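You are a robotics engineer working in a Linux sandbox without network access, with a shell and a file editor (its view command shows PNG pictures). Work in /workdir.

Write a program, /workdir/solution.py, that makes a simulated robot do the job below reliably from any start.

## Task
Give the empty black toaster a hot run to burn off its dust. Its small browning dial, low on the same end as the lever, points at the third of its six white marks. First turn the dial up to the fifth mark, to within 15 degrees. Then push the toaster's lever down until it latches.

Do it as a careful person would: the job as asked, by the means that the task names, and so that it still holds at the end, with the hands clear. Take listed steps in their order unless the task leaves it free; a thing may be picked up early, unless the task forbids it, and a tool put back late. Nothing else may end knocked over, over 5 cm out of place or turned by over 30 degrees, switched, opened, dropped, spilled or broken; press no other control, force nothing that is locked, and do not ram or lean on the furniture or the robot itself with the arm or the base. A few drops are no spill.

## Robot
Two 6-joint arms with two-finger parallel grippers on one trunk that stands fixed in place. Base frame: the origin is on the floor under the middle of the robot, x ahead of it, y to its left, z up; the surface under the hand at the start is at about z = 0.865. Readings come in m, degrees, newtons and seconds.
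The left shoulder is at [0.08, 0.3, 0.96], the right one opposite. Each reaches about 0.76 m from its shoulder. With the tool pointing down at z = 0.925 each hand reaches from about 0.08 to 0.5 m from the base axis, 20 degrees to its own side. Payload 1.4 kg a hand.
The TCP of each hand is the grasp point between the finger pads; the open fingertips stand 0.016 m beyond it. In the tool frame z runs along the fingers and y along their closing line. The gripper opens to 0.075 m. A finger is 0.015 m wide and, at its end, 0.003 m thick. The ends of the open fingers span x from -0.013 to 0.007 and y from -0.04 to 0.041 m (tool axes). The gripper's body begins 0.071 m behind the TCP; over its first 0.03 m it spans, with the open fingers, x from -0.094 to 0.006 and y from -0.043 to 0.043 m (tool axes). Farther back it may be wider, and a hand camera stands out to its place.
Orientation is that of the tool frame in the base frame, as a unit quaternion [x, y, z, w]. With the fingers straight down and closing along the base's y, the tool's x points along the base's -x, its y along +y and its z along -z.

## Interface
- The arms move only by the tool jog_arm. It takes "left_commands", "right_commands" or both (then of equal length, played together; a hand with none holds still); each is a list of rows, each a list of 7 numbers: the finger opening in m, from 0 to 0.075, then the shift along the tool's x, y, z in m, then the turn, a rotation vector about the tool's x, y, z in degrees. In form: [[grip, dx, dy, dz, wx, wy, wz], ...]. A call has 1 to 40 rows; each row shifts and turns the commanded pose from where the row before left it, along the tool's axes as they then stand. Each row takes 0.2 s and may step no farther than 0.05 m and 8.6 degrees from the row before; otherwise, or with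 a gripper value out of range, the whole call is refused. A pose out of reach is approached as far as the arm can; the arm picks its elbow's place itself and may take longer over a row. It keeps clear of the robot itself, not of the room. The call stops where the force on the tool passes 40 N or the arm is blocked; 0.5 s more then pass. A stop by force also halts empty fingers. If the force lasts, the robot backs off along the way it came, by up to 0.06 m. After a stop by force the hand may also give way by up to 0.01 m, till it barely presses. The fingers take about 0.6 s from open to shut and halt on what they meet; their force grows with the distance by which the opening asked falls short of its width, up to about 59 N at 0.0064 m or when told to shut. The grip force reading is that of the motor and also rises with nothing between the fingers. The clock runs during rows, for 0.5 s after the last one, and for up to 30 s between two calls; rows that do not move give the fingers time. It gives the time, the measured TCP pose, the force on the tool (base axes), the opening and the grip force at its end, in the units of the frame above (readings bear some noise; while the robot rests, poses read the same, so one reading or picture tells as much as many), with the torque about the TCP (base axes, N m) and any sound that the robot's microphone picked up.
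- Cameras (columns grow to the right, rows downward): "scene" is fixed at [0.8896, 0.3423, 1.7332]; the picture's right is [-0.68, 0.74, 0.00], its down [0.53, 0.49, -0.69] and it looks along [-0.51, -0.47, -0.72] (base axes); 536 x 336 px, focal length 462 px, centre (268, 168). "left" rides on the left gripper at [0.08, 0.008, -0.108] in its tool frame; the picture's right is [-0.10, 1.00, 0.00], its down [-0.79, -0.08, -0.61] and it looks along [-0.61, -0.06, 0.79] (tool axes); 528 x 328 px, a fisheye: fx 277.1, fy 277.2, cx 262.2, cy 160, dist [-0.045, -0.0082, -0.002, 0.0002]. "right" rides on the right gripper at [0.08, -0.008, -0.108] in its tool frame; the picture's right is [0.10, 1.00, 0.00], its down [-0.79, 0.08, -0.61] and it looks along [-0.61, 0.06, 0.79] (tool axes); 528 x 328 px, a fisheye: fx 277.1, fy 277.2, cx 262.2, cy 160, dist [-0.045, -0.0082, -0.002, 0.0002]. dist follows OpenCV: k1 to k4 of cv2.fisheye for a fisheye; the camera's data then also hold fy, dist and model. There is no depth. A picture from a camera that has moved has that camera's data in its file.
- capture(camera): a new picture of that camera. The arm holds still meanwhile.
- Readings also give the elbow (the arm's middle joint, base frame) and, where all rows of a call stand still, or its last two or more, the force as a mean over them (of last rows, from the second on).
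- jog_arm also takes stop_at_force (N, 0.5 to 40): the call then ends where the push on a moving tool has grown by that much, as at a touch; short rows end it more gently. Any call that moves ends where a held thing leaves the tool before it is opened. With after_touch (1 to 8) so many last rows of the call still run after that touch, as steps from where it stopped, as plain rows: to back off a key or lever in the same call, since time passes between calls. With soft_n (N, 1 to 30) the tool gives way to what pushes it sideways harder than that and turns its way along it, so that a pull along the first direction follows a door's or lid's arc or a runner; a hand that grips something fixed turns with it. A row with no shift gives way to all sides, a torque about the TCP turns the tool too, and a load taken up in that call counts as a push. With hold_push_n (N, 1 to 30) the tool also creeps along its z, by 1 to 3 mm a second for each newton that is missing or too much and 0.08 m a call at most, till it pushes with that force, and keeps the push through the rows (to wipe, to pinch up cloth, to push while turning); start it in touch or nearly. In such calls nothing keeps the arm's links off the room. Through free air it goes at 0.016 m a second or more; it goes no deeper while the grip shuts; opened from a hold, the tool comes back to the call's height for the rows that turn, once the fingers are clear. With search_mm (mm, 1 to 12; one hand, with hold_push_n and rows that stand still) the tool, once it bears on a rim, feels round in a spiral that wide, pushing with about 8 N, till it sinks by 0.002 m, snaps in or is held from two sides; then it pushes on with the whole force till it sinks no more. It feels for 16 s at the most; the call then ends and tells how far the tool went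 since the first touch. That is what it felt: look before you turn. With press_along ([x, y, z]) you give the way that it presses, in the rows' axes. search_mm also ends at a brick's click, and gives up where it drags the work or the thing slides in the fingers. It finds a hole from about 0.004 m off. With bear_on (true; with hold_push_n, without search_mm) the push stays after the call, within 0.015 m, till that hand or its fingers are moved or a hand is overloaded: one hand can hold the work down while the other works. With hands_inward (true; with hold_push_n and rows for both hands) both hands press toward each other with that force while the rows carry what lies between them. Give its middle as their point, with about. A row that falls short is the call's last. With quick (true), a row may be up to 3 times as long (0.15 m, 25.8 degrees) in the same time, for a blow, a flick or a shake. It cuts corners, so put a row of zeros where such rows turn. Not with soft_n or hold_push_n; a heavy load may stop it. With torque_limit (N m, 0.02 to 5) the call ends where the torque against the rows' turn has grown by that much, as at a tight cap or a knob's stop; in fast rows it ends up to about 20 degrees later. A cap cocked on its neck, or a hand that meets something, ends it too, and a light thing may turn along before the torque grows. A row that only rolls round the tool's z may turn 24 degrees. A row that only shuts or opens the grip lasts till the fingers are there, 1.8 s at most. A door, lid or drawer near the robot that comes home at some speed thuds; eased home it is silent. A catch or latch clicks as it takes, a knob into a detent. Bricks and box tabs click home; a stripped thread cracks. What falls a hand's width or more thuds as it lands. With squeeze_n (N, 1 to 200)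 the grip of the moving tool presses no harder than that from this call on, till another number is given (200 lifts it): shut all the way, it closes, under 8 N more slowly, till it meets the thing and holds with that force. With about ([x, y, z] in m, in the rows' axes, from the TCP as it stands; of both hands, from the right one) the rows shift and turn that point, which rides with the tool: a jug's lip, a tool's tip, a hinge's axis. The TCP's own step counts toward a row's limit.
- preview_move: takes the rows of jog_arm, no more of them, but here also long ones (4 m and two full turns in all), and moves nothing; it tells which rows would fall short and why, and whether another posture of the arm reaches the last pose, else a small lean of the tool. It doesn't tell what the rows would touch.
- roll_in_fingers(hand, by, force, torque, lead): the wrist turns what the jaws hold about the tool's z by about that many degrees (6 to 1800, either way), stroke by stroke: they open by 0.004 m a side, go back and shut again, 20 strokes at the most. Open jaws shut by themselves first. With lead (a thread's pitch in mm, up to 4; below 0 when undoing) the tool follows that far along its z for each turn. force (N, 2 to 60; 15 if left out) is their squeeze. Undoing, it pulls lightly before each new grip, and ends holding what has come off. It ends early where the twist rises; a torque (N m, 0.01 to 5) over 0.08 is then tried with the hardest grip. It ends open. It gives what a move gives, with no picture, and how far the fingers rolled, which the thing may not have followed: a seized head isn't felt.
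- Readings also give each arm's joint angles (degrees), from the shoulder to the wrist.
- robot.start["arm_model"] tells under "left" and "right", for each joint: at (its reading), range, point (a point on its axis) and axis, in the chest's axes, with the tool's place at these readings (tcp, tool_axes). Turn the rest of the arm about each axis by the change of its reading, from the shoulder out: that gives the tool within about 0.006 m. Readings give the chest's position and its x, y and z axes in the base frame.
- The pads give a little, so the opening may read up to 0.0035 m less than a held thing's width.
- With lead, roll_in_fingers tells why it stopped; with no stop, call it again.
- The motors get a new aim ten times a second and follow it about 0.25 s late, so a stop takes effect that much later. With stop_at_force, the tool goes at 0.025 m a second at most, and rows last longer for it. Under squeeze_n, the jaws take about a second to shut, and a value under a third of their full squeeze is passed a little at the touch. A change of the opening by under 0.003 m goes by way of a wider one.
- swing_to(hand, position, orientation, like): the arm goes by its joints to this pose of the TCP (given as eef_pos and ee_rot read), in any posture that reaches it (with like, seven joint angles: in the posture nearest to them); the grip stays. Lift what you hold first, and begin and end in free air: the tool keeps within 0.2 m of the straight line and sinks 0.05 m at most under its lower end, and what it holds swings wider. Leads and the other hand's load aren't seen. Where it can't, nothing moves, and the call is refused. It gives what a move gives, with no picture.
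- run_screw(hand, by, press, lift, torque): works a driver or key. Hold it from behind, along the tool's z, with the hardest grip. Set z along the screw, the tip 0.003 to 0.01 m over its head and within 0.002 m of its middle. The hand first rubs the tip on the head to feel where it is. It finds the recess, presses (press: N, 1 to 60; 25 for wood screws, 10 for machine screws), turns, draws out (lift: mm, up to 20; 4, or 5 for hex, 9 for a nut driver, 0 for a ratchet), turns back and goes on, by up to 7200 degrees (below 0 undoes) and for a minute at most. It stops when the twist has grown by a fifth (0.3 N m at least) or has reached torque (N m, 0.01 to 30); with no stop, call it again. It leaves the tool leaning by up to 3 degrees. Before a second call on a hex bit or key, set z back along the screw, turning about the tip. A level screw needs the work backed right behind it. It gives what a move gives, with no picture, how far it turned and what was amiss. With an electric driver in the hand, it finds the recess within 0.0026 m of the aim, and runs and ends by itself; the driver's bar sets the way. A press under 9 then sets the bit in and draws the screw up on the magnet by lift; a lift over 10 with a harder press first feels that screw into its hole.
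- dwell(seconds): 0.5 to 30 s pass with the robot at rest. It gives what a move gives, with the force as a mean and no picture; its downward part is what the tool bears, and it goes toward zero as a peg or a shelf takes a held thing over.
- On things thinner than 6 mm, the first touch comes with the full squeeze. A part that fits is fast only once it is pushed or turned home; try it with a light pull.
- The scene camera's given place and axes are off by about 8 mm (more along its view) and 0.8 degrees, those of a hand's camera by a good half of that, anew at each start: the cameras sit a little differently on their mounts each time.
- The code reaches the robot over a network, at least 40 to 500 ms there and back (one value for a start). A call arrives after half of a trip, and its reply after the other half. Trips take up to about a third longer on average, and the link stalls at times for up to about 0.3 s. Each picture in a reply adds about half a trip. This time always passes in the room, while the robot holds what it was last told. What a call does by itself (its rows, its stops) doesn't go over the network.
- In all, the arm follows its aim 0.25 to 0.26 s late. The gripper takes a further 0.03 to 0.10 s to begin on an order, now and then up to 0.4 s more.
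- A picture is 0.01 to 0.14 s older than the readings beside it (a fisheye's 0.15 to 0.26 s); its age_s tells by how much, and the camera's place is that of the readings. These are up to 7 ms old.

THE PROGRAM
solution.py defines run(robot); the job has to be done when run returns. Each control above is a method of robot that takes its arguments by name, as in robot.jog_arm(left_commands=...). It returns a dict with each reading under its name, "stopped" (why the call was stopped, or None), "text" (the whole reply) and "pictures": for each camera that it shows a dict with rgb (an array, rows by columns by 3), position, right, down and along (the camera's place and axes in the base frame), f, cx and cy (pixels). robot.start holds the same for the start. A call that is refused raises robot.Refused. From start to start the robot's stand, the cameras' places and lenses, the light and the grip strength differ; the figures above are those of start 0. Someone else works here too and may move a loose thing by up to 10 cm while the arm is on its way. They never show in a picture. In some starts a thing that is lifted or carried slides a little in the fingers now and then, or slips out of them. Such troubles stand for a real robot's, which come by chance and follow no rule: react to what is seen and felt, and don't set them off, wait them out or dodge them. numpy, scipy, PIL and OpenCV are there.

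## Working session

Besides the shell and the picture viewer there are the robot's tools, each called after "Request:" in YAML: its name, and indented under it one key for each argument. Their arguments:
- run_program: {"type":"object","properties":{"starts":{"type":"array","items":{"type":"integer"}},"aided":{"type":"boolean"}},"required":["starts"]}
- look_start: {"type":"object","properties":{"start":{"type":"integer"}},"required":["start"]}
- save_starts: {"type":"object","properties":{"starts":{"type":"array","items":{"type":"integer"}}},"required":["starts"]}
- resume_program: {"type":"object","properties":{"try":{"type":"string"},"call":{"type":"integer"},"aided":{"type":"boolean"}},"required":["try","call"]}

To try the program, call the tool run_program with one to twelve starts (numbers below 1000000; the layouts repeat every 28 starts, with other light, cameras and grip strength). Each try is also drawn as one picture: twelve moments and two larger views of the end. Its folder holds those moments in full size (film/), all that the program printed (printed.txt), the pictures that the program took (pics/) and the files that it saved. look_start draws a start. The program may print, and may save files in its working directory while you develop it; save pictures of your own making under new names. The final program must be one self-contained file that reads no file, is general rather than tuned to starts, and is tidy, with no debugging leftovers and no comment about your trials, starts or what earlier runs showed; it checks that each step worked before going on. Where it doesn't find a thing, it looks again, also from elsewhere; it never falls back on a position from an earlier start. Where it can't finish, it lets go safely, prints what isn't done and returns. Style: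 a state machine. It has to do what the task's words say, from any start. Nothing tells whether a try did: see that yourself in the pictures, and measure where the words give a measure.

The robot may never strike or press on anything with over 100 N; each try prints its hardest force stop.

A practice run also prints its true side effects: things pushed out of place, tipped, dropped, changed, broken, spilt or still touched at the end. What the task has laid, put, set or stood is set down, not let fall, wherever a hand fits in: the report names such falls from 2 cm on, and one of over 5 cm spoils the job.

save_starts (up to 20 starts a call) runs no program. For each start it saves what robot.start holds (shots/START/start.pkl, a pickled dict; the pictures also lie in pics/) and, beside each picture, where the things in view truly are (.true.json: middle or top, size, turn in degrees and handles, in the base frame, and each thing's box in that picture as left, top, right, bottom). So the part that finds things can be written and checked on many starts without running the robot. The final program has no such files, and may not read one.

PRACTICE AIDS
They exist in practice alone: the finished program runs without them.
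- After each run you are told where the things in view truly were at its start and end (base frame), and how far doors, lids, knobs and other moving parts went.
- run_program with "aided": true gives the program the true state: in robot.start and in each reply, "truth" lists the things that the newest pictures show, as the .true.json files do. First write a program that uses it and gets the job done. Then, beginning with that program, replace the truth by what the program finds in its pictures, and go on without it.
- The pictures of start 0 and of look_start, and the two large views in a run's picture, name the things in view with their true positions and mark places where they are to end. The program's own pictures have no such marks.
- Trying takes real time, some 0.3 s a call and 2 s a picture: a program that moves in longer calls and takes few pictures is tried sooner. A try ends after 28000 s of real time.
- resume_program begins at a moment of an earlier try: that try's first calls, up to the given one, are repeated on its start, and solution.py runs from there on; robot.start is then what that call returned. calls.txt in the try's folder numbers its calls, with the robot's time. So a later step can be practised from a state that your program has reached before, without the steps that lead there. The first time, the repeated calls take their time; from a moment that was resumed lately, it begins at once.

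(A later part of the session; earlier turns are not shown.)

```bash
cd /workdir; cat > dev/kin.py <<'E'
import numpy as np, pickle
from scipy.spatial.transform import Rotation as Rot
from scipy.optimize import least_squares
S=pickle.load(open('/workdir/shots/0/start.pkl','rb'))
class Arm:
    def __init__(s,m,chest):
        s.at=np.array(m['at']); s.rng=np.array(m['range']); s.pt=np.array(m['point'])+chest; s.ax=np.array(m['axis'])
        s.tcp=np.array(m['tcp'])+chest; s.R0=Rot.from_matrix(np.array(m['tool_axes']).T).as_matrix()
    def fk(s,q,pts=False):
        R=np.eye(3); t=np.zeros(3); P=[]
        for i in range(7):
            P.append(R@s.pt[i]+t)
            if i==2: continue
            r=Rot.from_rotvec(s.ax[i]/np.linalg.norm(s.ax[i])*np.radians(q[i]-s.at[i])).as_matrix()
            t=R@(s.pt[i]-r@s.pt[i])+t; R=R@r
        if pts: return R@s.tcp+t,R@s.R0,np.array(P)
        return R@s.tcp+t,R@s.R0
    def ik(s,p,R,q0=None):
        idx=[0,1,3,4,5,6]; q=np.array(s.at if q0 is None else q0,float)
        def f(x):
            q[idx]=x; pp,RR=s.fk(q)
            return np.r_[pp-p,0.2*Rot.from_matrix(RR@R.T).as_rotvec()]
        r=least_squares(f,np.clip(q[idx],s.rng[idx,0]+.1,s.rng[idx,1]-.1),bounds=(s.rng[idx,0],s.rng[idx,1]))
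        q[idx]=r.x
        return q.copy(),np.linalg.norm(r.fun)
L=Arm(S['arm_model']['left'],np.array([0,0,0.96]))
def toolR(yaw,alpha,phi):
    T=Rot.from_euler('z',yaw,degrees=True).as_matrix()
    c,s=np.cos(np.radians(alpha)),np.sin(np.radians(alpha))
    R=np.array([[0,-s,-c],[-1,0,0],[0,c,-s]]).T
    return T@Rot.from_euler('y',phi,degrees=True).as_matrix()@R
if __name__=='__main__':
    for d in ([0.548,-0.039,0.903],[0.598,-0.089,0.903],[0.598,-0.039,0.903]):
        for al in (25,35,45):
            for ph in (-60,-30,0,30,60):
                R=toolR(-140,al,ph); q,e=L.ik(np.array(d),R)
                print(d,al,ph,np.round(q),round(e,4),np.round(L.fk(q,True)[2][3:,2]-0.865,3))
E
python3 dev/kin.py
python3 - <<'E'
import pickle,cv2,numpy as np
ims=[]
for s,box in ((13,(80,70,230,220)),(14,(110,60,260,210)),(22,(140,50,290,200)),(9,(170,60,320,210)),(4,(80,80,230,230)),(18,(80,50,230,200)),(17,(130,60,280,210)),(10,(80,110,230,260))):
    im=pickle.load(open(f'/workdir/shots/{s}/start.pkl','rb'))['pictures']['scene']['rgb'][box[1]:box[3],box[0]:box[2],::-1]
    im=(255*(im/255.)**0.6).astype(np.uint8)
    ims.append(cv2.resize(im,(450,450),interpolation=cv2.INTER_CUBIC))
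cv2.imwrite('/workdir/dev/grip.png',np.vstack([np.hstack(ims[:4]),np.hstack(ims[4:])]))
E
```

```text
[0.548, -0.039, 0.903] 25 -60 [ 20.  52.   0.  85. -28.  40.  47.] 0.0 [0.257 0.117 0.13  0.086]
[0.548, -0.039, 0.903] 25 -30 [ 24.  43.   0.  89. -15.  54.  16.] 0.0 [0.287 0.167 0.169 0.12 ]
[0.548, -0.039, 0.903] 25 0 [ 31.  38.   0.  95. -17.  72.  -8.] 0.0 [0.304 0.181 0.184 0.133]
[0.548, -0.039, 0.903] 25 30 [ 37.  37.   0. 102. -28.  90. -32.] 0.0 [0.306 0.161 0.17  0.121]
[0.548, -0.039, 0.903] 25 60 [ 42.  42.   0. 107. -47. 104. -59.] 0.0 [0.29  0.109 0.132 0.086]
[0.548, -0.039, 0.903] 35 -60 [20. 56.  0. 70. -4. 33. 37.] 0.0 [0.241 0.143 0.137 0.094]
[0.548, -0.039, 0.903] 35 -30 [24. 47.  0. 74.  8. 52.  9.] 0.0 [0.274 0.198 0.183 0.134]
[0.548, -0.039, 0.903] 35 0 [ 31.  40.   0.  83.   3.  75. -11.] 0.0 [0.297 0.213 0.201 0.149]
[0.548, -0.039, 0.903] 35 30 [ 39.  38.   0.  93. -11.  97. -31.] 0.0 [0.303 0.189 0.186 0.134]
[0.548, -0.039, 0.903] 35 60 [ 45.  43.   0. 100. -35. 115. -57.] 0.0 [0.288 0.127 0.141 0.094]
[0.548, -0.039, 0.903] 45 -60 [20. 68.  0. 41. 30. 28. 22.] 0.0 [0.193 0.169 0.138 0.1  ]
[0.548, -0.039, 0.903] 45 -30 [25. 57.  0. 50. 34. 52.  1.] 0.0 [0.24  0.225 0.191 0.145]
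[0.548, -0.039, 0.903] 45 0 [ 32.  46.   0.  66.  24.  78. -13.] 0.0 [0.277 0.24  0.214 0.162]
[0.548, -0.039, 0.903] 45 30 [ 40.  42.   0.  80.   7. 103. -29.] 0.0 [0.291 0.213 0.197 0.145]
[0.548, -0.039, 0.903] 45 60 [ 47.  46.   0.  91. -21. 125. -53.] 0.0 [0.28  0.144 0.148 0.1  ]
[0.598, -0.089, 0.903] 25 -60 [ 23.  67.   0.  55. -14.  43.  49.] 0.0 [0.197 0.116 0.131 0.086]
[0.598, -0.089, 0.903] 25 -30 [27. 59.  0. 60. -3. 57. 18.] 0.0 [0.232 0.166 0.169 0.12 ]
[0.598, -0.089, 0.903] 25 0 [32. 53.  0. 69. -5. 74. -8.] 0.0 [0.256 0.181 0.184 0.133]
[0.598, -0.089, 0.903] 25 30 [ 38.  50.   0.  77. -16.  91. -32.] 0.0 [0.263 0.161 0.17  0.121]
[0.598, -0.089, 0.903] 25 60 [ 43.  54.   0.  83. -35. 104. -59.] 0.0 [0.249 0.109 0.132 0.086]
[0.598, -0.089, 0.903] 35 -60 [23. 85.  0. 14. 21. 35. 40.] 0.0011 [0.118 0.14  0.138 0.093]
[0.598, -0.089, 0.903] 35 -30 [27. 71.  0. 30. 27. 54. 11.] 0.0 [0.182 0.197 0.183 0.134]
[0.598, -0.089, 0.903] 35 0 [ 33.  59.   0.  49.  18.  76. -10.] 0.0 [0.232 0.213 0.201 0.149]
[0.598, -0.089, 0.903] 35 30 [ 40.  54.   0.  64.   2.  98. -31.] 0.0 [0.251 0.189 0.186 0.134]
[0.598, -0.089, 0.903] 35 60 [ 45.  56.   0.  74. -22. 115. -57.] 0.0 [0.241 0.127 0.141 0.094]
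[0.598, -0.089, 0.903] 45 -60 [23. 84.  0. 14. 27. 32. 35.] 0.0275 [0.121 0.147 0.137 0.093]
[0.598, -0.089, 0.903] 45 -30 [27. 77.  0. 14. 43. 54.  7.] 0.0232 [0.153 0.209 0.186 0.138]
[0.598, -0.089, 0.903] 45 0 [ 34.  74.   0.  14.  46.  79. -11.] 0.0087 [0.166 0.234 0.211 0.158]
[0.598, -0.089, 0.903] 45 30 [ 41.  63.   0.  42.  25. 104. -28.] 0.0 [0.216 0.213 0.197 0.145]
[0.598, -0.089, 0.903] 45 60 [ 47.  61.   0.  60.  -6. 125. -53.] 0.0 [0.222 0.144 0.148 0.1  ]
[0.598, -0.039, 0.903] 25 -60 [ 19.  62.   0.  65. -17.  38.  46.] 0.0 [0.218 0.118 0.13  0.086]
[0.598, -0.039, 0.903] 25 -30 [22. 53.  0. 70. -6. 52. 15.] 0.0 [0.252 0.168 0.168 0.12 ]
[0.598, -0.039, 0.903] 25 0 [ 28.  47.   0.  79.  -9.  70. -10.] 0.0 [0.276 0.181 0.183 0.133]
[0.598, -0.039, 0.903] 25 30 [ 34.  44.   0.  89. -22.  87. -34.] 0.0 [0.284 0.161 0.17  0.121]
[0.598, -0.039, 0.903] 25 60 [ 38.  48.   0.  95. -41. 100. -60.] 0.0 [0.27  0.109 0.132 0.086]
[0.598, -0.039, 0.903] 35 -60 [18. 72.  0. 39. 12. 31. 35.] 0.0 [0.177 0.145 0.137 0.094]
[0.598, -0.039, 0.903] 35 -30 [22. 61.  0. 48. 21. 51.  7.] 0.0 [0.223 0.199 0.182 0.134]
[0.598, -0.039, 0.903] 35 0 [ 29.  51.   0.  64.  12.  73. -13.] 0.0 [0.262 0.214 0.201 0.149]
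[0.598, -0.039, 0.903] 35 30 [ 35.  46.   0.  78.  -5.  94. -33.] 0.0 [0.277 0.189 0.186 0.134]
[0.598, -0.039, 0.903] 35 60 [ 41.  50.   0.  88. -30. 111. -58.] 0.0 [0.266 0.127 0.141 0.094]
[0.598, -0.039, 0.903] 45 -60 [18. 83.  0. 14. 36. 28. 27.] 0.0197 [0.127 0.157 0.136 0.095]
[0.598, -0.039, 0.903] 45 -30 [23. 76.  0. 14. 49. 51.  1.] 0.0121 [0.158 0.218 0.188 0.141]
[0.598, -0.039, 0.903] 45 0 [ 29.  62.   0.  38.  38.  76. -15.] 0.0 [0.221 0.241 0.214 0.162]
[0.598, -0.039, 0.903] 45 30 [ 37.  52.   0.  63.  14. 101. -31.] 0.0 [0.259 0.213 0.198 0.145]
[0.598, -0.039, 0.903] 45 60 [ 43.  53.   0.  77. -16. 121. -55.] 0.0 [0.255 0.143 0.148 0.1  ]
```

View /workdir/dev/grip.png

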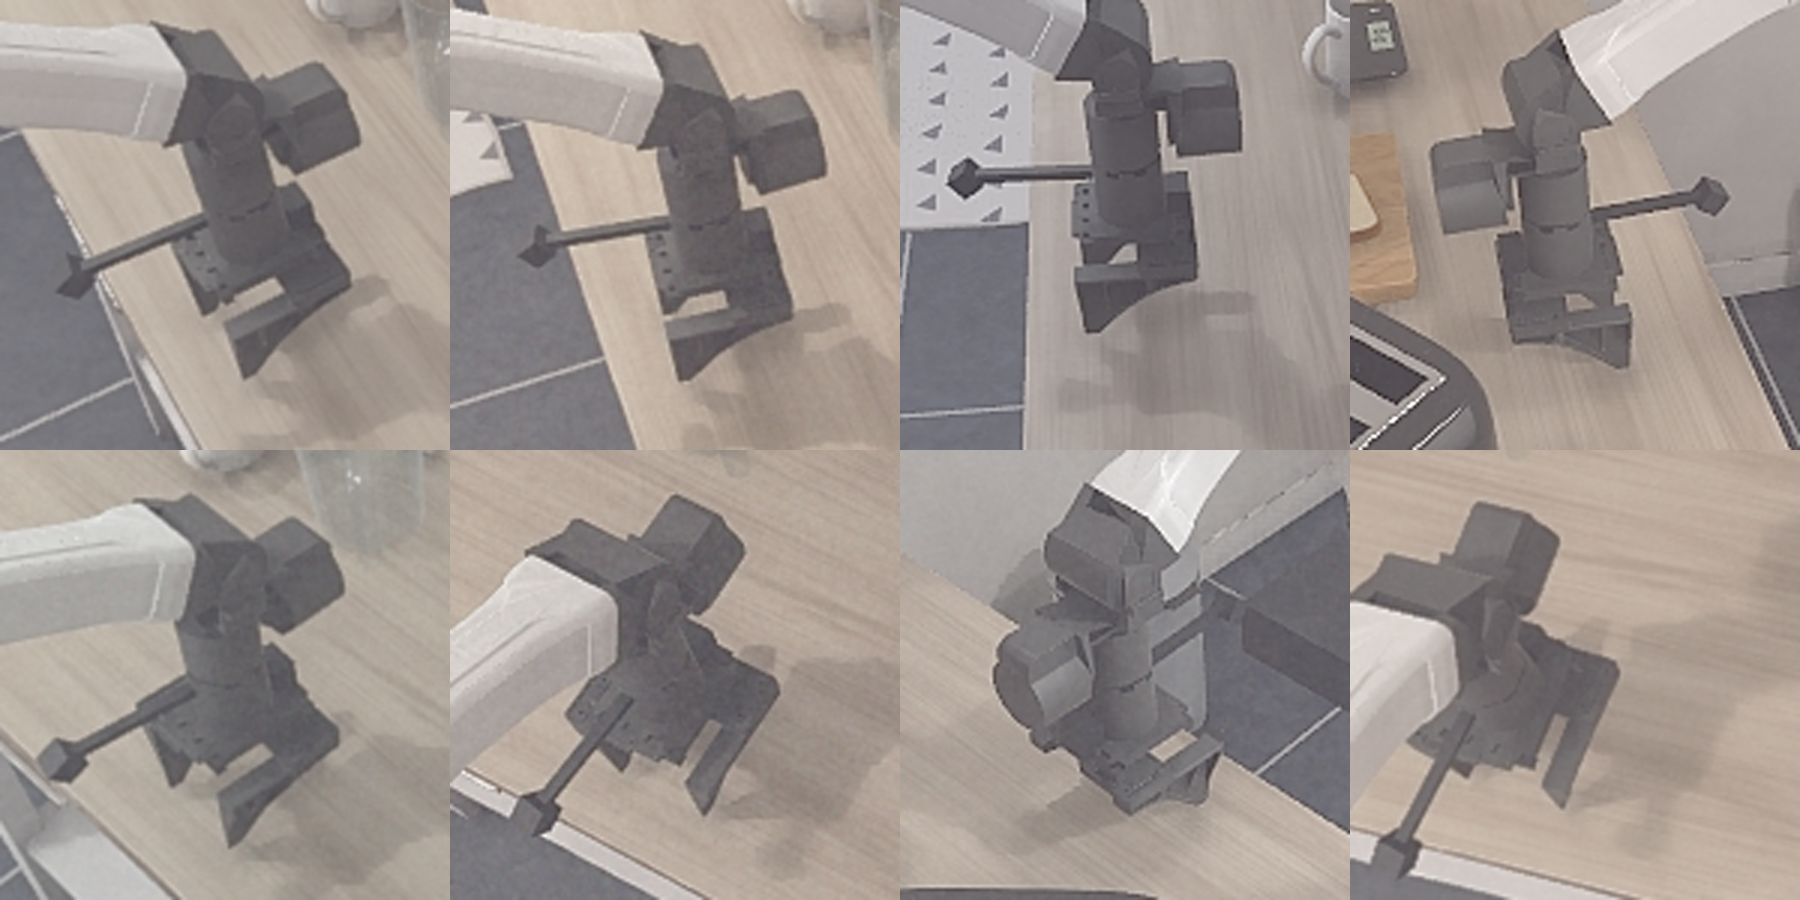

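```bash
cd /workdir; cat > dev/base.py <<'E'
import numpy as np, cv2, pickle
from scipy.spatial.transform import Rotation as Rot
np.set_printoptions(precision=4,suppress=True,linewidth=160)
def toolR(yaw,alpha,phi=0,psi=0):
    T=Rot.from_euler('z',yaw+psi,degrees=True).as_matrix()
    c,s=np.cos(np.radians(alpha)),np.sin(np.radians(alpha))
    R=np.array([[0,-s,-c],[-1,0,0],[0,c,-s]]).T
    return T@Rot.from_euler('y',phi,degrees=True).as_matrix()@R
class Hand:
    def __init__(s,robot):
        s.r=robot; s.last=robot.start; s.p,s.R=s.pose(); s.grip=s.last['left_finger_gap']; s.n=0
    def pose(s):
        return np.array(s.last['left_eef_pos']),Rot.from_quat(s.last['left_ee_rot']).as_matrix()
    def rows(s,p,R,step=0.03,turn=6,grip=None):
        if grip is not None: s.grip=grip
        rv=Rot.from_matrix(s.R.T@R).as_rotvec()
        n=max(1,int(np.ceil(max(np.linalg.norm(p-s.p)/step,np.degrees(np.linalg.norm(rv))/turn))))
        d=(p-s.p)/n; out=[]
        for i in range(n):
            out.append([s.grip,*(s.R.T@d),*np.degrees(rv/n)])
            s.p=s.p+d; s.R=s.R@Rot.from_rotvec(rv/n).as_matrix()
        return [[float(x) for x in r] for r in out]
    def jog(s,rows,**k):
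        s.last=s.r.jog_arm(left_commands=rows,**k)
        p,R=s.pose()
        print('jog t',s.last['t'],'stop',s.last['stopped'],'err',(p-s.p)*1000,np.degrees(Rot.from_matrix(R@s.R.T).as_rotvec()),'F',s.last['left_ft_force'],s.last['left_ft_torque'],'gap',s.last['left_finger_gap'],s.last['left_finger_force'],list(s.last.get('pictures',{})))
        return s.last
    def go(s,p,R,**k):
        return s.jog(s.rows(np.array(p),R,**k))
    def snap(s,name,cam='left'):
        r=s.r.capture(camera=cam)
        pickle.dump(dict(r,pose=s.pose()),open(f'{name}.pkl','wb'))
        return r
E
cat dev/base.py > solution.py; cat >> solution.py <<'E'
def run(robot):
    h=Hand(robot)
    T={t['name']:t for t in robot.start['truth']}
    yaw=T['toaster']['yaw']; Rt=Rot.from_euler('z',yaw,degrees=True).as_matrix()
    o=np.array(T['toaster']['centre']); o[2]=0.865
    P=lambda *x: o+Rt@np.array(x)
    r=h.go(h.p+[0,0,0.1],h.R); print(r['text'])
    r=h.go(P(0,-0.30,0.13),toolR(yaw,45),grip=0.045); print(r['text'])
    print(h.snap('a')['text'])
    h.go(h.p,h.R)
    h.go(P(0.03,-0.24,0.08),toolR(yaw,40)); h.snap('b')
    h.go(P(0.03,-0.20,0.06),toolR(yaw,35)); h.snap('c'); h.snap('cs','scene')
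    h.go(P(0.0,-0.23,0.17),toolR(yaw,35)); h.snap('d')
    h.go(P(0.09,-0.21,0.08),toolR(yaw,40,0,35)); h.snap('e')
    h.go(P(0,-0.30,0.13),toolR(yaw,45))
E
```

```text
(no output)
```

Request:
run_program:
  starts: [0]
  aided: true

```text
start 0: the program ran to its end; ended at 15 s after 14 calls; force stops 0; side effects: none; picture: runs/003_start0/film.png
truly, at the start (base frame, m): toaster browning dial middle [0.549, -0.04, 0.903], turned to 100.0 degrees (shut 0.0, open 250.0); toaster lever middle [0.642, -0.104, 0.991], slid to -0.0 (shut 0.0, open 0.076); toaster middle [0.662, -0.128, 0.96], turned -140.0 degrees; slice of bread middle [0.644, -0.51, 0.894]; measuring jug middle [0.655, 0.49, 0.937], turned -130.0 degrees; toaster cancel button middle [0.597, -0.004, 0.903], slid to -0.0 (shut 0.0, open 0.002); wooden board middle [0.735, -0.53, 0.876], turned -2.0 degrees; rice beaker middle [0.815, 0.4, 0.92], turned -90.0 degrees; teaspoon middle [0.75, 0.58, 0.872], turned -85.0 degrees; mug middle [0.62, 0.665, 0.912], turned -150.0 degrees
truly, at the end (base frame, m): toaster browning dial middle [0.549, -0.04, 0.903], turned to 100.0 degrees (shut 0.0, open 250.0); toaster lever middle [0.642, -0.104, 0.991], slid to -0.0 (shut 0.0, open 0.076); toaster cancel button middle [0.597, -0.004, 0.903], slid to -0.0 (shut 0.0, open 0.002); toaster middle [0.662, -0.128, 0.96], turned -140.0 degrees; slice of bread middle [0.644, -0.51, 0.894]; wooden board middle [0.735, -0.53, 0.876], turned -2.0 degrees; measuring jug middle [0.655, 0.49, 0.937], turned -130.0 degrees; spray bottle trigger middle [0.899, 0.133, 1.09], turned to -0.0 degrees (shut 0.0, open 20.0)
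truly, parts that move: toaster browning dial turns from 0 (shut) to 250 (open) degrees: 100 at the start, 100 to 100 on the way, 100 at the end; toaster lever slides from 0 (shut) to 76 (open) mm: -0 at the start, -0 to -0 on the way, -0 at the end; toaster cancel button slides from 0 (shut) to 2 (open) mm: -0 at the start, -0 to -0 on the way, -0 at the end; spray bottle trigger turns from 0 (shut) to 20 (open) degrees: -0 at the start, -0 to -0 on the way, -0 at the end; dial turns from 0 (shut) to 355 (open) degrees: 0 at the start, 0 to 0 on the way, 0 at the end
, -0.07, 0.02] gap 0.075 0.1 []
t: 1.4
left_eef_pos: [0.3981, 0.2972, 0.9836]
left_ee_rot: [0.005, 1.0, -0.003, 0.0]
left_ft_force: [-5.2, -0.7, -3.4]
left_ft_torque: [0.01, -0.07, 0.02]
left_finger_gap: 0.075
left_finger_force: 0.1
left_joint angles: [0.3, 24.9, 0.0, 73.3, 81.8, 89.6, -0.3]
left_elbow: [0.191, 0.2991, 1.1991]
right_eef_pos: [0.3973, -0.3, 0.8854]
right_ee_rot: [-0.001, 1.0, 0.004, 0.002]
right_ft_force: [0.1, 0.4, -0.1]
right_ft_torque: [-0.03, -0.01, 0.03]
right_finger_gap: 0.075
right_finger_force: 0.0
right_joint angles: [-0.2, 26.6, 0.0, 93.3, 59.9, 89.5, -0.3]
right_elbow: [0.1982, -0.3002, 1.1959]
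left joints allow a turn about the tool's z of: [120.0, -120.0]
chest position: [-0.0001, 0.0002, 0.9598]
chest axes: [[1.0, 0.0, 0.0], [0.0, 1.0, 0.0], [0.0, 0.0, 1.0]]
jog t 4.3 stop None err [ 1.6363  2.8867 -0.6   ] [0.235  0.282  0.6659] F [5.2, -1.0, 0.6] [0.06, 0.09, 0.08] gap 0.0451 0.1 []
t: 4.3
left_eef_pos: [0.4708, 0.1047, 0.9944]
left_ee_rot: [0.386, 0.841, -0.159, 0.345]
left_ft_force: [5.2, -1.0, 0.6]
left_ft_torque: [0.06, 0.09, 0.08]
left_finger_gap: 0.0451
left_finger_force: 0.1
left_joint angles: [20.2, 12.9, 0.0, 94.9, 31.6, 69.9, -21.7]
left_elbow: [0.1341, 0.273, 1.2171]
right_eef_pos: [0.3973, -0.3, 0.8854]
right_ee_rot: [-0.001, 1.0, 0.004, 0.002]
right_ft_force: [-0.6, -0.4, 0.2]
right_ft_torque: [-0.02, -0.03, -0.01]
right_finger_gap: 0.075
right_finger_force: 0.1
right_joint angles: [-0.2, 26.6, 0.0, 93.3, 59.9, 89.5, -0.3]
right_elbow: [0.1982, -0.3002, 1.1959]
left joints allow a turn about the tool's z of: [90.0, -140.0]
chest position: [-0.0001, 0.0002, 0.9598]
chest axes: [[1.0, 0.0, 0.0], [0.0, 1.0, 0.0], [0.0, 0.0, 1.0]]
taken
jog t 5.4 stop None err [ 1.5363  2.7867 -0.7   ] [0.2799 0.3781 0.6476] F [3.4, -1.0, 2.3] [0.0, 0.06, 0.06] gap 0.0451 0.1 []
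jog t 6.7 stop None err [0.2504 2.133  6.4   ] [-0.0563 -0.6111 -0.3213] F [-3.8, 2.2, 0.8] [0.04, 0.12, -0.08] gap 0.0451 0.1 []
jog t 8.1 stop None err [-2.1611  5.9747  1.1   ] [0.34   0.072  0.0122] F [-5.0, 4.0, 1.4] [0.06, 0.08, -0.05] gap 0.0451 0.1 []
jog t 10.2 stop None err [-1.6588  1.1098 -7.8   ] [0.343  0.6944 0.28  ] F [-2.7, -0.4, -3.2] [-0.05, -0.09, 0.09] gap 0.0451 0.0 []
jog t 12.4 stop None err [-2.3706  1.3816  1.1   ] [-0.1512 -0.2652 -0.5259] F [-4.4, 5.8, -1.4] [-0.07, -0.03, -0.08] gap 0.0451 0.0 []
jog t 14.7 stop None err [ 1.8363  1.0867 -6.5   ] [-0.0266  0.4727  0.4838] F [3.5, -1.1, -0.9] [0.01, -0.04, 0.08] gap 0.0451 0.1 []
```

```bash
cd /workdir; ls -R runs/003_start0; cat runs/003_start0/calls.txt | cut -c1-200; python3 - <<'E'
import pickle,cv2,numpy as np,glob
fs=sorted(glob.glob('/workdir/runs/003_start0/pics/*.png'))
print(fs)
ims=[cv2.resize(cv2.imread(f),(792,492),interpolation=cv2.INTER_CUBIC) for f in fs][-6:]
cv2.imwrite('/workdir/dev/v.png',np.vstack([np.hstack(ims[i:i+2]) for i in range(0,6,2)]))
E
```

```text
runs/003_start0:
a.pkl
b.pkl
c.pkl
calls.txt
cs.pkl
d.pkl
e.pkl
film
film.png
pics
printed.txt
solution.py

runs/003_start0/film:
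00_0s.png
01_0s.png
02_5s.png
03_5s.png
04_5s.png
05_9s.png
06_9s.png
07_15s.png
08_15s.png
09_15s.png
10_15s.png
11_15s.png

runs/003_start0/pics:
000_left.json
000_left.png
000_right.json
000_right.png
000_scene.json
000_scene.png
003_left.json
003_left.png
007_left.json
007_left.png
009_left.json
009_left.png
010_scene.json
010_scene.png
012_left.json
012_left.png
014_left.json
014_left.png
1 1.4 s jog_arm
2 4.3 s jog_arm
3 4.5 s capture
4 5.4 s jog_arm
5 6.7 s jog_arm
6 6.9 s capture
7 8.1 s jog_arm
8 8.3 s capture
9 8.6 s capture
10 10.2 s jog_arm
11 10.3 s capture
12 12.4 s jog_arm
13 12.6 s capture
14 14.7 s jog_arm
['/workdir/runs/003_start0/pics/000_left.png', '/workdir/runs/003_start0/pics/000_right.png', '/workdir/runs/003_start0/pics/000_scene.png', '/workdir/runs/003_start0/pics/003_left.png', '/workdir/runs/003_start0/pics/007_left.png', '/workdir/runs/003_start0/pics/009_left.png', '/workdir/runs/003_start0/pics/010_scene.png', '/workdir/runs/003_start0/pics/012_left.png', '/workdir/runs/003_start0/pics/014_left.png']
```

View /workdir/dev/v.png

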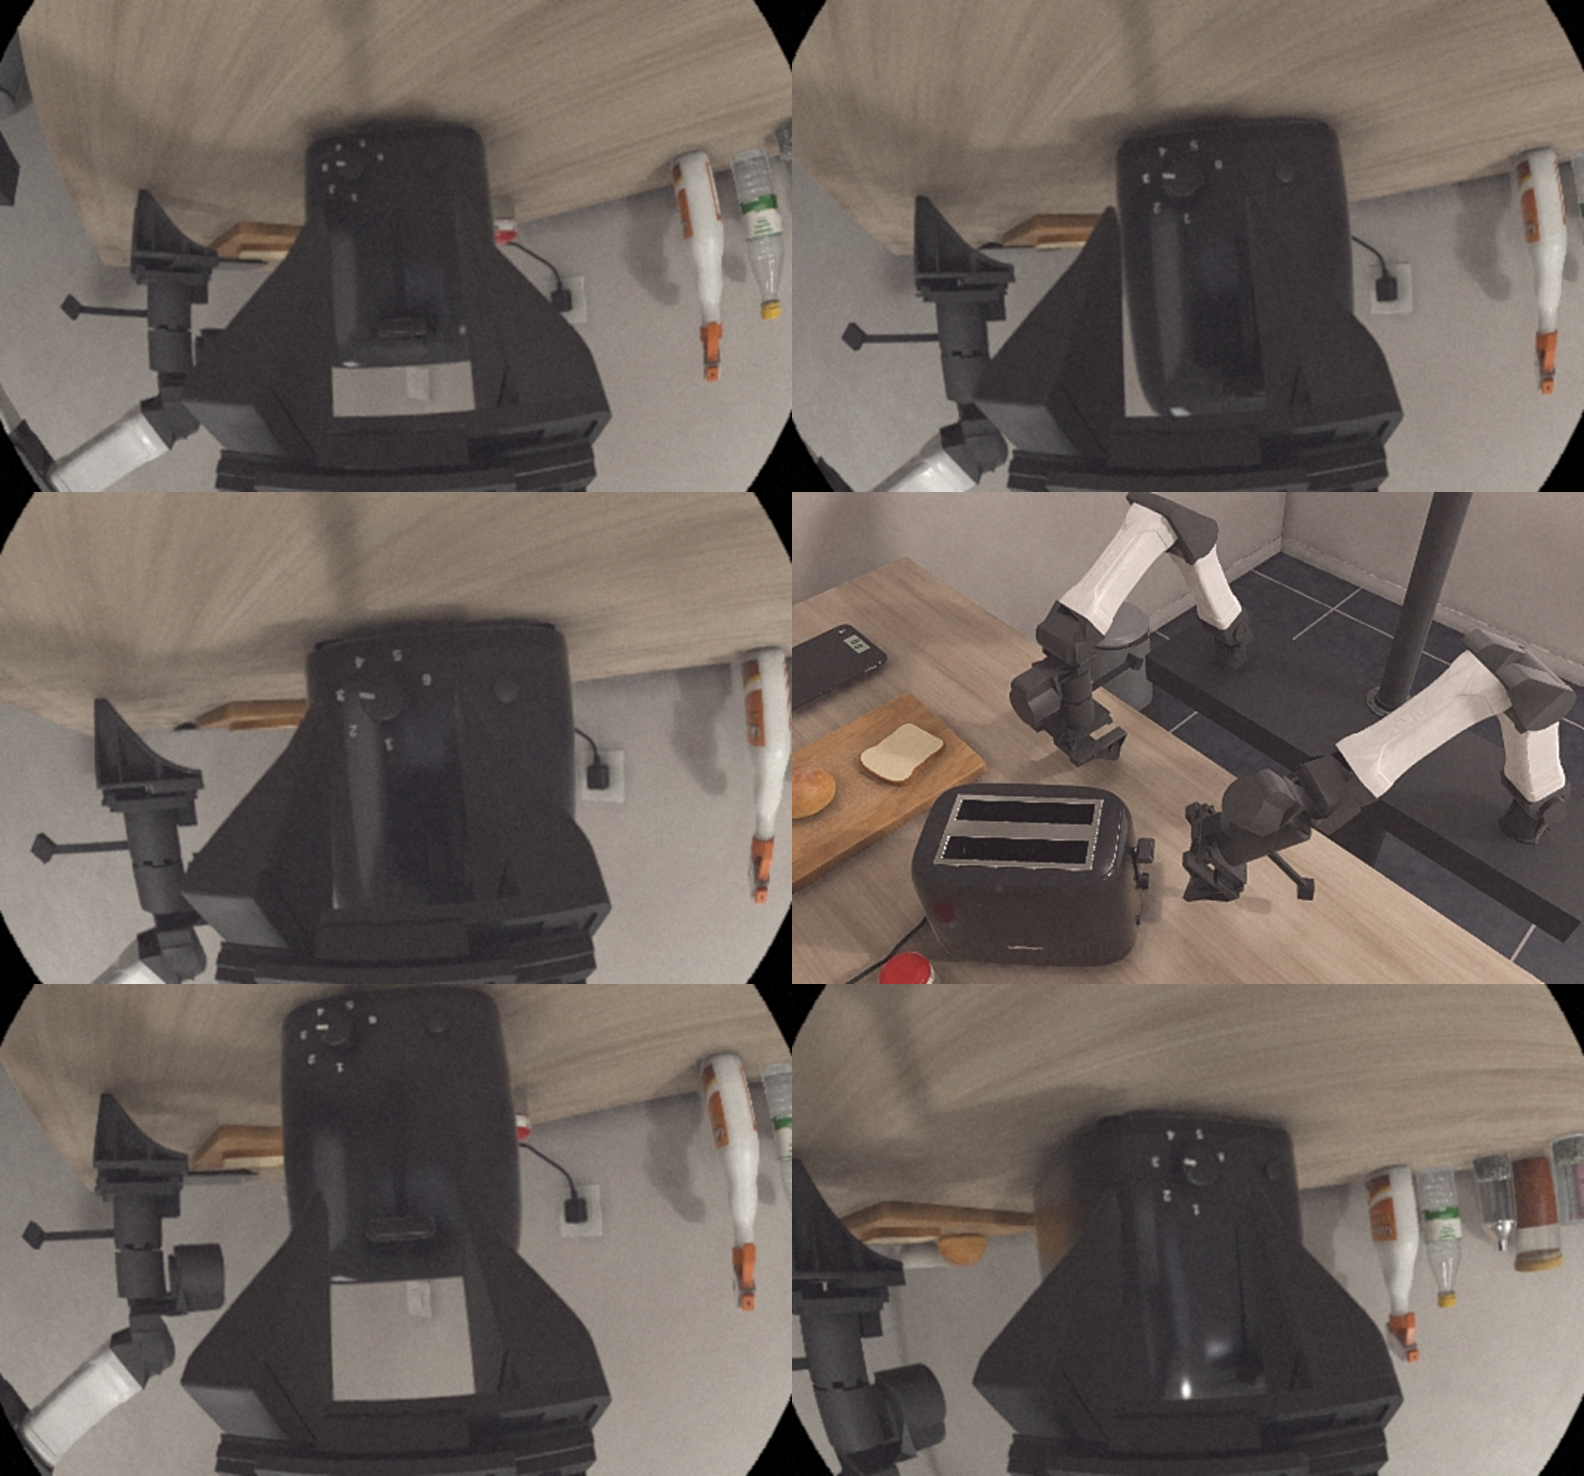

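```bash
cd /workdir; python3 - <<'E'
import pickle,cv2,numpy as np,glob
ims=[]
for n,c in (('c',(275,140)),('e',(270,130)),('d',(260,70)),('d',(265,150))):
    im=pickle.load(open(f'/workdir/runs/003_start0/{n}.pkl','rb'))['pictures']['left']['rgb'][:,:,::-1]
    im=im[c[1]-60:c[1]+60,c[0]-80:c[0]+80].astype(float)
    im=np.clip((im-35)/70,0,1)**0.7*255
    ims.append(cv2.resize(im[::-1,::-1].astype(np.uint8),(880,660),interpolation=cv2.INTER_CUBIC))
cv2.imwrite('/workdir/dev/v.png',np.vstack([np.hstack(ims[i:i+2]) for i in range(0,4,2)]))
E
```

```text
(no output)
```

View /workdir/dev/v.png

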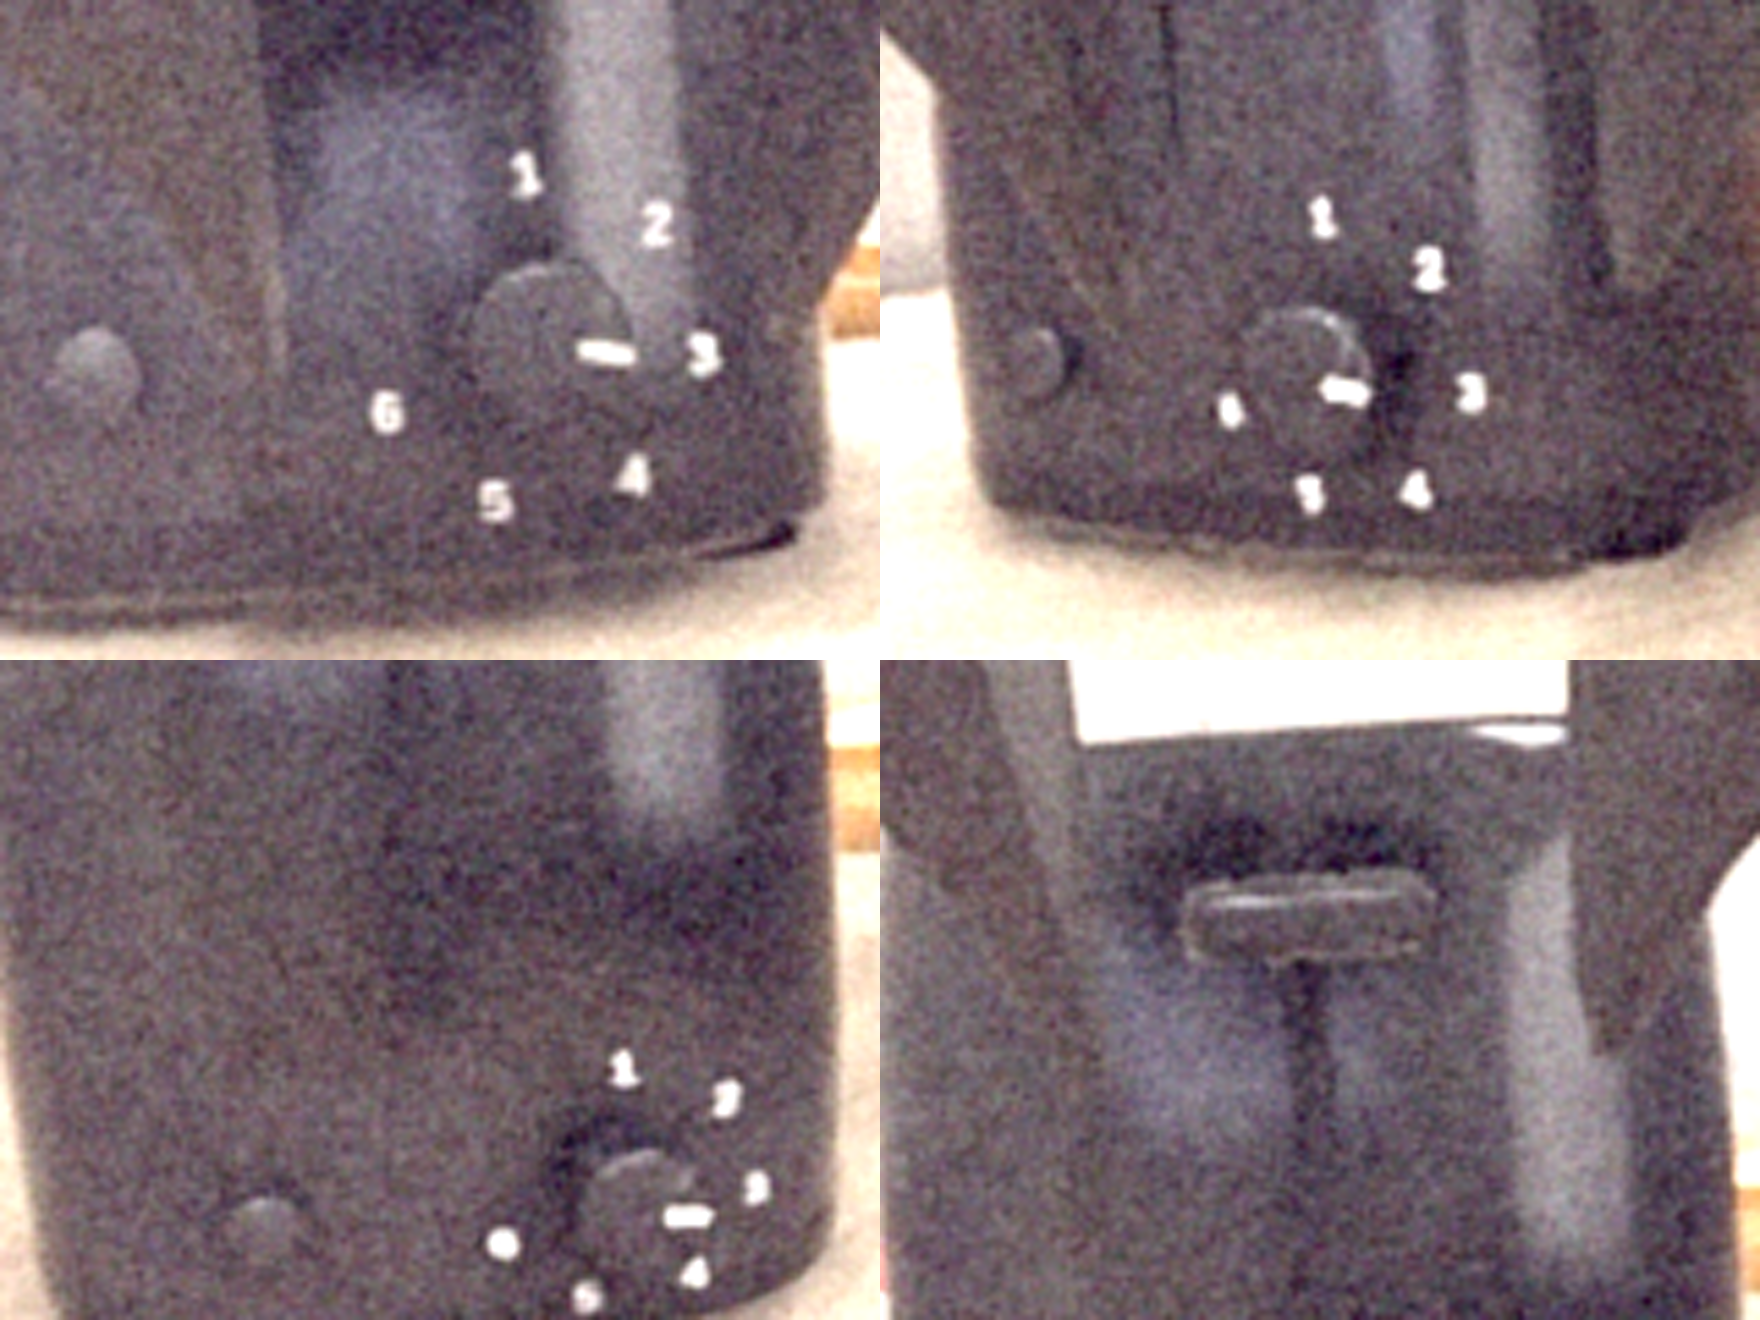

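View /workdir/runs/003_start0/film.png

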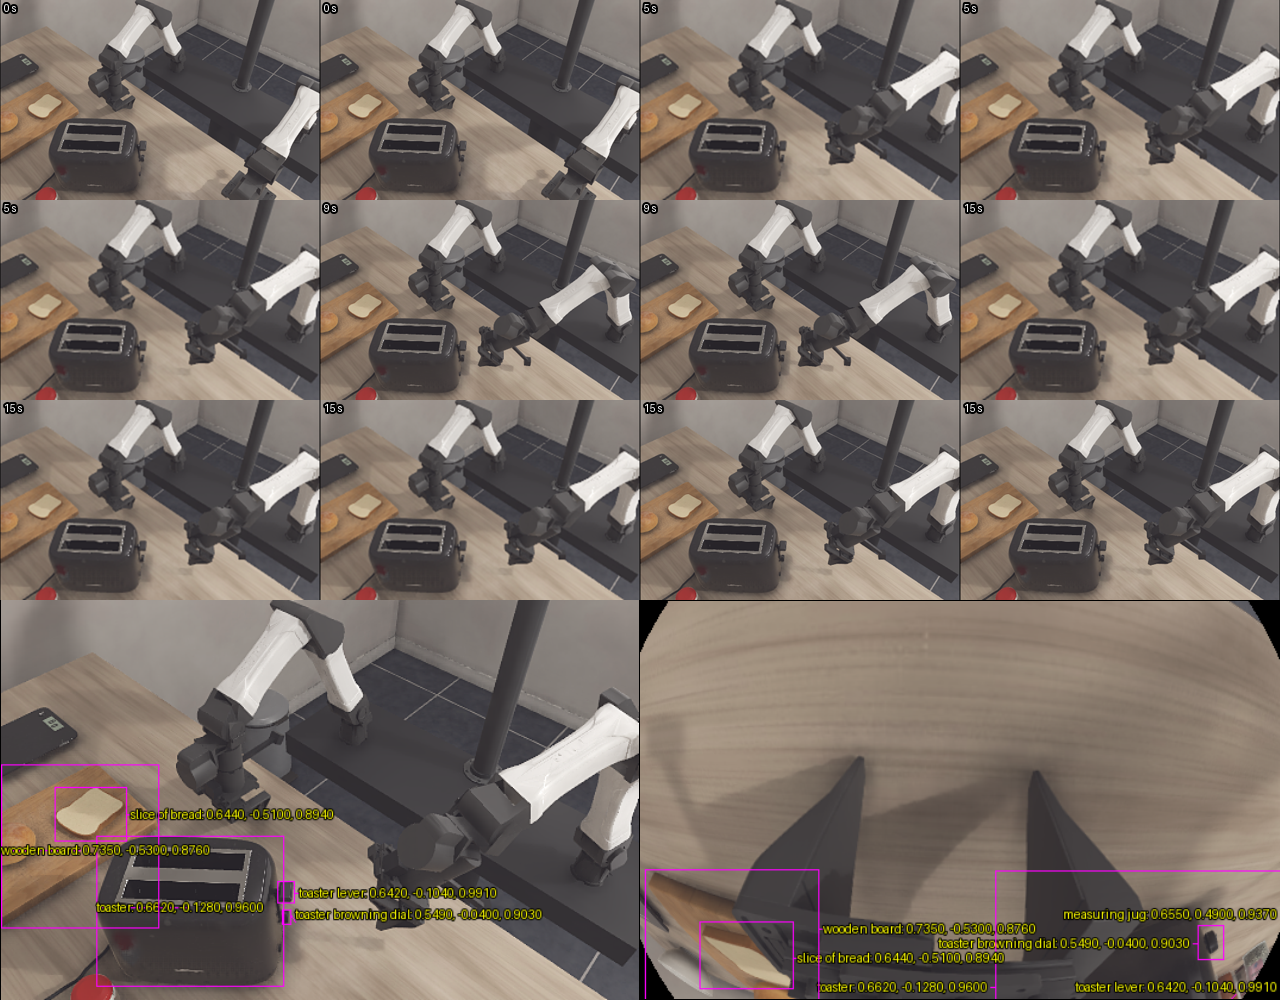

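```bash
cd /workdir; cat > dev/cam.py <<'E'
import numpy as np, cv2, pickle
from scipy.spatial.transform import Rotation as Rot
np.set_printoptions(precision=4,suppress=True,linewidth=170)
def axes(p):
    return Rot.from_matrix(np.array([p['right'],p['down'],p['along']]).T).as_matrix()
def proj_c(p,X):
    X=np.atleast_2d(X)
    if 'dist' in p:
        r=np.hypot(X[:,0],X[:,1]); th=np.arctan2(r,X[:,2]); k=p['dist']; t2=th*th
        d=th*(1+t2*(k[0]+t2*(k[1]+t2*(k[2]+t2*k[3]))))/np.maximum(r,1e-9)
        return np.c_[p['cx']+p['f']*X[:,0]*d,p['cy']+p['fy']*X[:,1]*d]
    return np.c_[p['cx']+p['f']*X[:,0]/X[:,2],p['cy']+p['f']*X[:,1]/X[:,2]]
def proj(p,X): return proj_c(p,(np.atleast_2d(X)-p['position'])@axes(p))
def ray_c(p,uv):
    uv=np.atleast_2d(uv).astype(float)
    x=(uv[:,0]-p['cx'])/p['f']; y=(uv[:,1]-p['cy'])/p.get('fy',p['f'])
    if 'dist' in p:
        d=np.hypot(x,y); th=d.copy(); k=p['dist']
        for _ in range(12):
            t2=th*th; th=d/(1+t2*(k[0]+t2*(k[1]+t2*(k[2]+t2*k[3]))))
        s=np.sin(th)/np.maximum(d,1e-9); return np.c_[x*s,y*s,np.cos(th)]
    v=np.c_[x,y,np.ones_like(x)]; return v/np.linalg.norm(v,axis=1)[:,None]
def blobs(p,thr=25):
    g=cv2.GaussianBlur(p['rgb'].astype(np.float32).mean(2),(0,0),0.7)
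    bg=cv2.medianBlur(g.astype(np.uint8),21).astype(np.float32)
    d=g-bg; m=((d>thr)&(bg<95)).astype(np.uint8)
    n,l,st,c=cv2.connectedComponentsWithStats(m)
    out=[]
    for i in range(1,n):
        if 3<=st[i,4]<150:
            mm=cv2.dilate((l==i).astype(np.uint8),np.ones((3,3)))>0
            y,x=np.nonzero(mm); w=np.clip(d[mm]-8,0,None)
            out.append([(x*w).sum()/w.sum(),(y*w).sum()/w.sum(),st[i,4],d[mm].max()])
    return np.array(out)
E
cat > dev/m1.py <<'E'
from cam import *
Rt=Rot.from_euler('z',-140,degrees=True).as_matrix(); o=np.array([0.662,-0.128,0.865])
for n in 'abcde':
    D=pickle.load(open(f'/workdir/runs/003_start0/{n}.pkl','rb')); p=D['pictures']['left']
    c=Rt.T@(p['position']-o); 
    pp,RR=D['pose']
    print(n,'cam',c,'exp dial px',proj(p,o+Rt@[0.03,-0.135,0.038]),'cam in tool',RR.T@(p['position']-pp))
    B=blobs(p); e=proj(p,o+Rt@[0.03,-0.135,0.038])[0]
    B=B[np.linalg.norm(B[:,:2]-e,axis=1)<60]
    r=ray_c(p,B[:,:2])@axes(p).T@Rt
    X=c+r*((-0.135-c[1])/r[:,1])[:,None]
    print(np.c_[B,(X[:,[0,2]]-[0.03,0.038])*1000].round(1))
print(D.keys()); print(RR.T@axes(p))
E
cd dev; python3 m1.py
```

```text
a cam [-0.0086 -0.4342  0.1495] exp dial px [[237.6244 101.2514]] cam in tool [ 0.0805  0.0071 -0.1078]
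[[241.2  95.4   8.   36.3  -4.5  -6.9]
 [225.1  97.8   7.   40.9  14.6  -5.9]
 [253.2 104.2  11.   48.7 -17.7   5.4]
 [226.7 108.7  19.   59.3  13.1   7.8]
 [216.1 111.2  15.   54.2  25.6   9.6]
 [220.6 125.6  12.   42.   20.9  27.5]
 [235.6 131.    9.   39.6   3.9  35.4]
 [200.5 145.6  26.   37.1  45.2  48.6]]
b cam [ 0.0208 -0.3761  0.0933] exp dial px [[265.5235 107.0155]] cam in tool [ 0.0805  0.0069 -0.1082]
[[267.5  96.3  17.   39.8  -2.6  -9.7]
 [246.4 100.4  17.   52.9  16.6  -7.8]
 [284.  109.3  21.   49.4 -16.1   3.6]
 [250.7 116.9  30.   72.3  13.9   7.7]
 [235.5 118.4  23.   67.2  27.6   7.6]
 [215.4 137.   36.   46.   47.1  22.6]
 [242.6 138.   22.   45.9  22.5  25.9]
 [262.6 145.2  12.   38.5   5.4  33.8]]
c cam [ 0.0207 -0.3406  0.0578] exp dial px [[263.2805 121.9504]] cam in tool [ 0.0805  0.0071 -0.1079]
[[264.3 108.5  31.   45.8  -1.6 -10. ]
 [238.9 113.   26.   51.2  17.7  -8.5]
 [284.2 124.5  31.   51.3 -15.3   3.2]
 [226.4 135.2  31.   61.5  28.5   7.4]
 [244.1 135.3  34.   57.5  15.1   8.7]
 [235.  158.5  22.   40.7  23.5  25.4]
 [258.7 167.6  20.   50.1   6.2  33.6]]
d cam [-0.0063 -0.3665  0.1594] exp dial px [[226.1762  22.0597]] cam in tool [ 0.0808  0.0075 -0.1077]
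[[232.8  13.5  17.   51.1  -6.5  -8.6]
 [212.9  17.9  19.   75.1  12.4  -6.9]
 [247.9  23.4  24.   78.1 -20.    4.3]
 [214.4  28.3  30.   95.1  11.3   5. ]
 [201.9  33.5  20.   58.3  23.3   8.5]
 [207.3  49.7  24.   62.6  18.4  26.4]
 [226.1  55.   23.   73.8   1.4  34.2]]
e cam [ 0.1612 -0.3272  0.0885] exp dial px [[273.0743 109.8018]] cam in tool [ 0.0801  0.0069 -0.108 ]
[[271.2  99.9  25.   66.8   1.1  -8.8]
 [251.9 100.2  26.   88.3  20.2  -7.1]
 [285.7 114.8  21.   74.8 -13.    3.8]
 [241.8 118.1  30.   63.8  30.6   8.4]
 [264.9 118.4  40.   99.4   8.9   7.9]
 [249.5 140.3  36.   80.5  25.   26.3]
 [269.  149.8  25.   72.8   7.2  34.3]]
dict_keys(['stopped', 'text', 'taken', 'truth', 'pictures', 'pose'])
[[-0.0941 -0.7869 -0.6098]
 [ 0.9956 -0.0758 -0.0558]
 [-0.0023 -0.6124  0.7906]]
```

```bash
cd /workdir/dev; cat > m2.py <<'E'
from cam import *
ims=[]
for s in range(12):
    D=pickle.load(open(f'/workdir/shots/{s}/start.pkl','rb')); p=D['pictures']['left']
    R=Rot.from_quat(D['left_ee_rot']).as_matrix(); t=np.array(D['left_eef_pos'])
    print(s,p['f'],p['fy'],p['cx'],p['cy'],p['dist'],R.T@(p['position']-t),Rot.from_matrix(R.T@axes(p)).as_rotvec(degrees=True))
    im=cv2.resize(p['rgb'][90:328,80:450,::-1],None,fx=1.5,fy=1.5,interpolation=cv2.INTER_CUBIC)
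    for x in (-0.013,0,0.007):
      for y in (-0.0375,0.0375):
        for z in (0.016,0,-0.03):
            u=(proj(p,t+R@[x,y,z])[0]-[80,90]+.5)*1.5
            cv2.circle(im,(int(u[0]),int(u[1])),1,(0,0,255) if x>0 else (0,255,0),-1)
    ims.append(im)
cv2.imwrite('v.png',np.vstack([np.hstack(ims[i:i+3]) for i in range(0,12,3)]))
E
python3 m2.py
```

```text
0 277.1 277.2 262.2 160.0 [-0.045  -0.0082 -0.002   0.0002] [ 0.0806  0.008  -0.1074] [-28.3641 -31.3991  91.752 ]
1 277.1 277.2 262.2 160.0 [-0.045  -0.0082 -0.002   0.0002] [ 0.08    0.0086 -0.1073] [-28.3946 -31.3199  91.8629]
2 277.1 277.2 262.2 160.0 [-0.045  -0.0082 -0.002   0.0002] [ 0.0802  0.0086 -0.1071] [-28.4235 -31.37    91.7284]
3 277.1 277.2 262.2 160.0 [-0.045  -0.0082 -0.002   0.0002] [ 0.0799  0.0083 -0.1075] [-28.4239 -31.3476  91.764 ]
4 277.1 277.2 262.2 160.0 [-0.045  -0.0082 -0.002   0.0002] [ 0.0809  0.0077 -0.1074] [-28.5686 -31.3433  91.8687]
5 277.1 277.2 262.2 160.0 [-0.045  -0.0082 -0.002   0.0002] [ 0.0801  0.0075 -0.1074] [-28.4675 -31.3941  91.6879]
6 277.1 277.2 262.2 160.0 [-0.045  -0.0082 -0.002   0.0002] [ 0.0797  0.0071 -0.1077] [-28.4728 -31.3243  91.8466]
7 277.1 277.2 262.2 160.0 [-0.045  -0.0082 -0.002   0.0002] [ 0.081   0.0078 -0.1077] [-28.4438 -31.3183  91.7512]
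8 277.1 277.2 262.2 160.0 [-0.045  -0.0082 -0.002   0.0002] [ 0.0794  0.0087 -0.1073] [-28.4592 -31.3071  91.7066]
9 277.1 277.2 262.2 160.0 [-0.045  -0.0082 -0.002   0.0002] [ 0.0791  0.0081 -0.1072] [-28.6567 -31.3087  91.7717]
10 277.1 277.2 262.2 160.0 [-0.045  -0.0082 -0.002   0.0002] [ 0.0802  0.0079 -0.1075] [-28.4437 -31.3094  91.821 ]
11 277.1 277.2 262.2 160.0 [-0.045  -0.0082 -0.002   0.0002] [ 0.0803  0.0086 -0.1073] [-28.458  -31.3449  91.7832]
```

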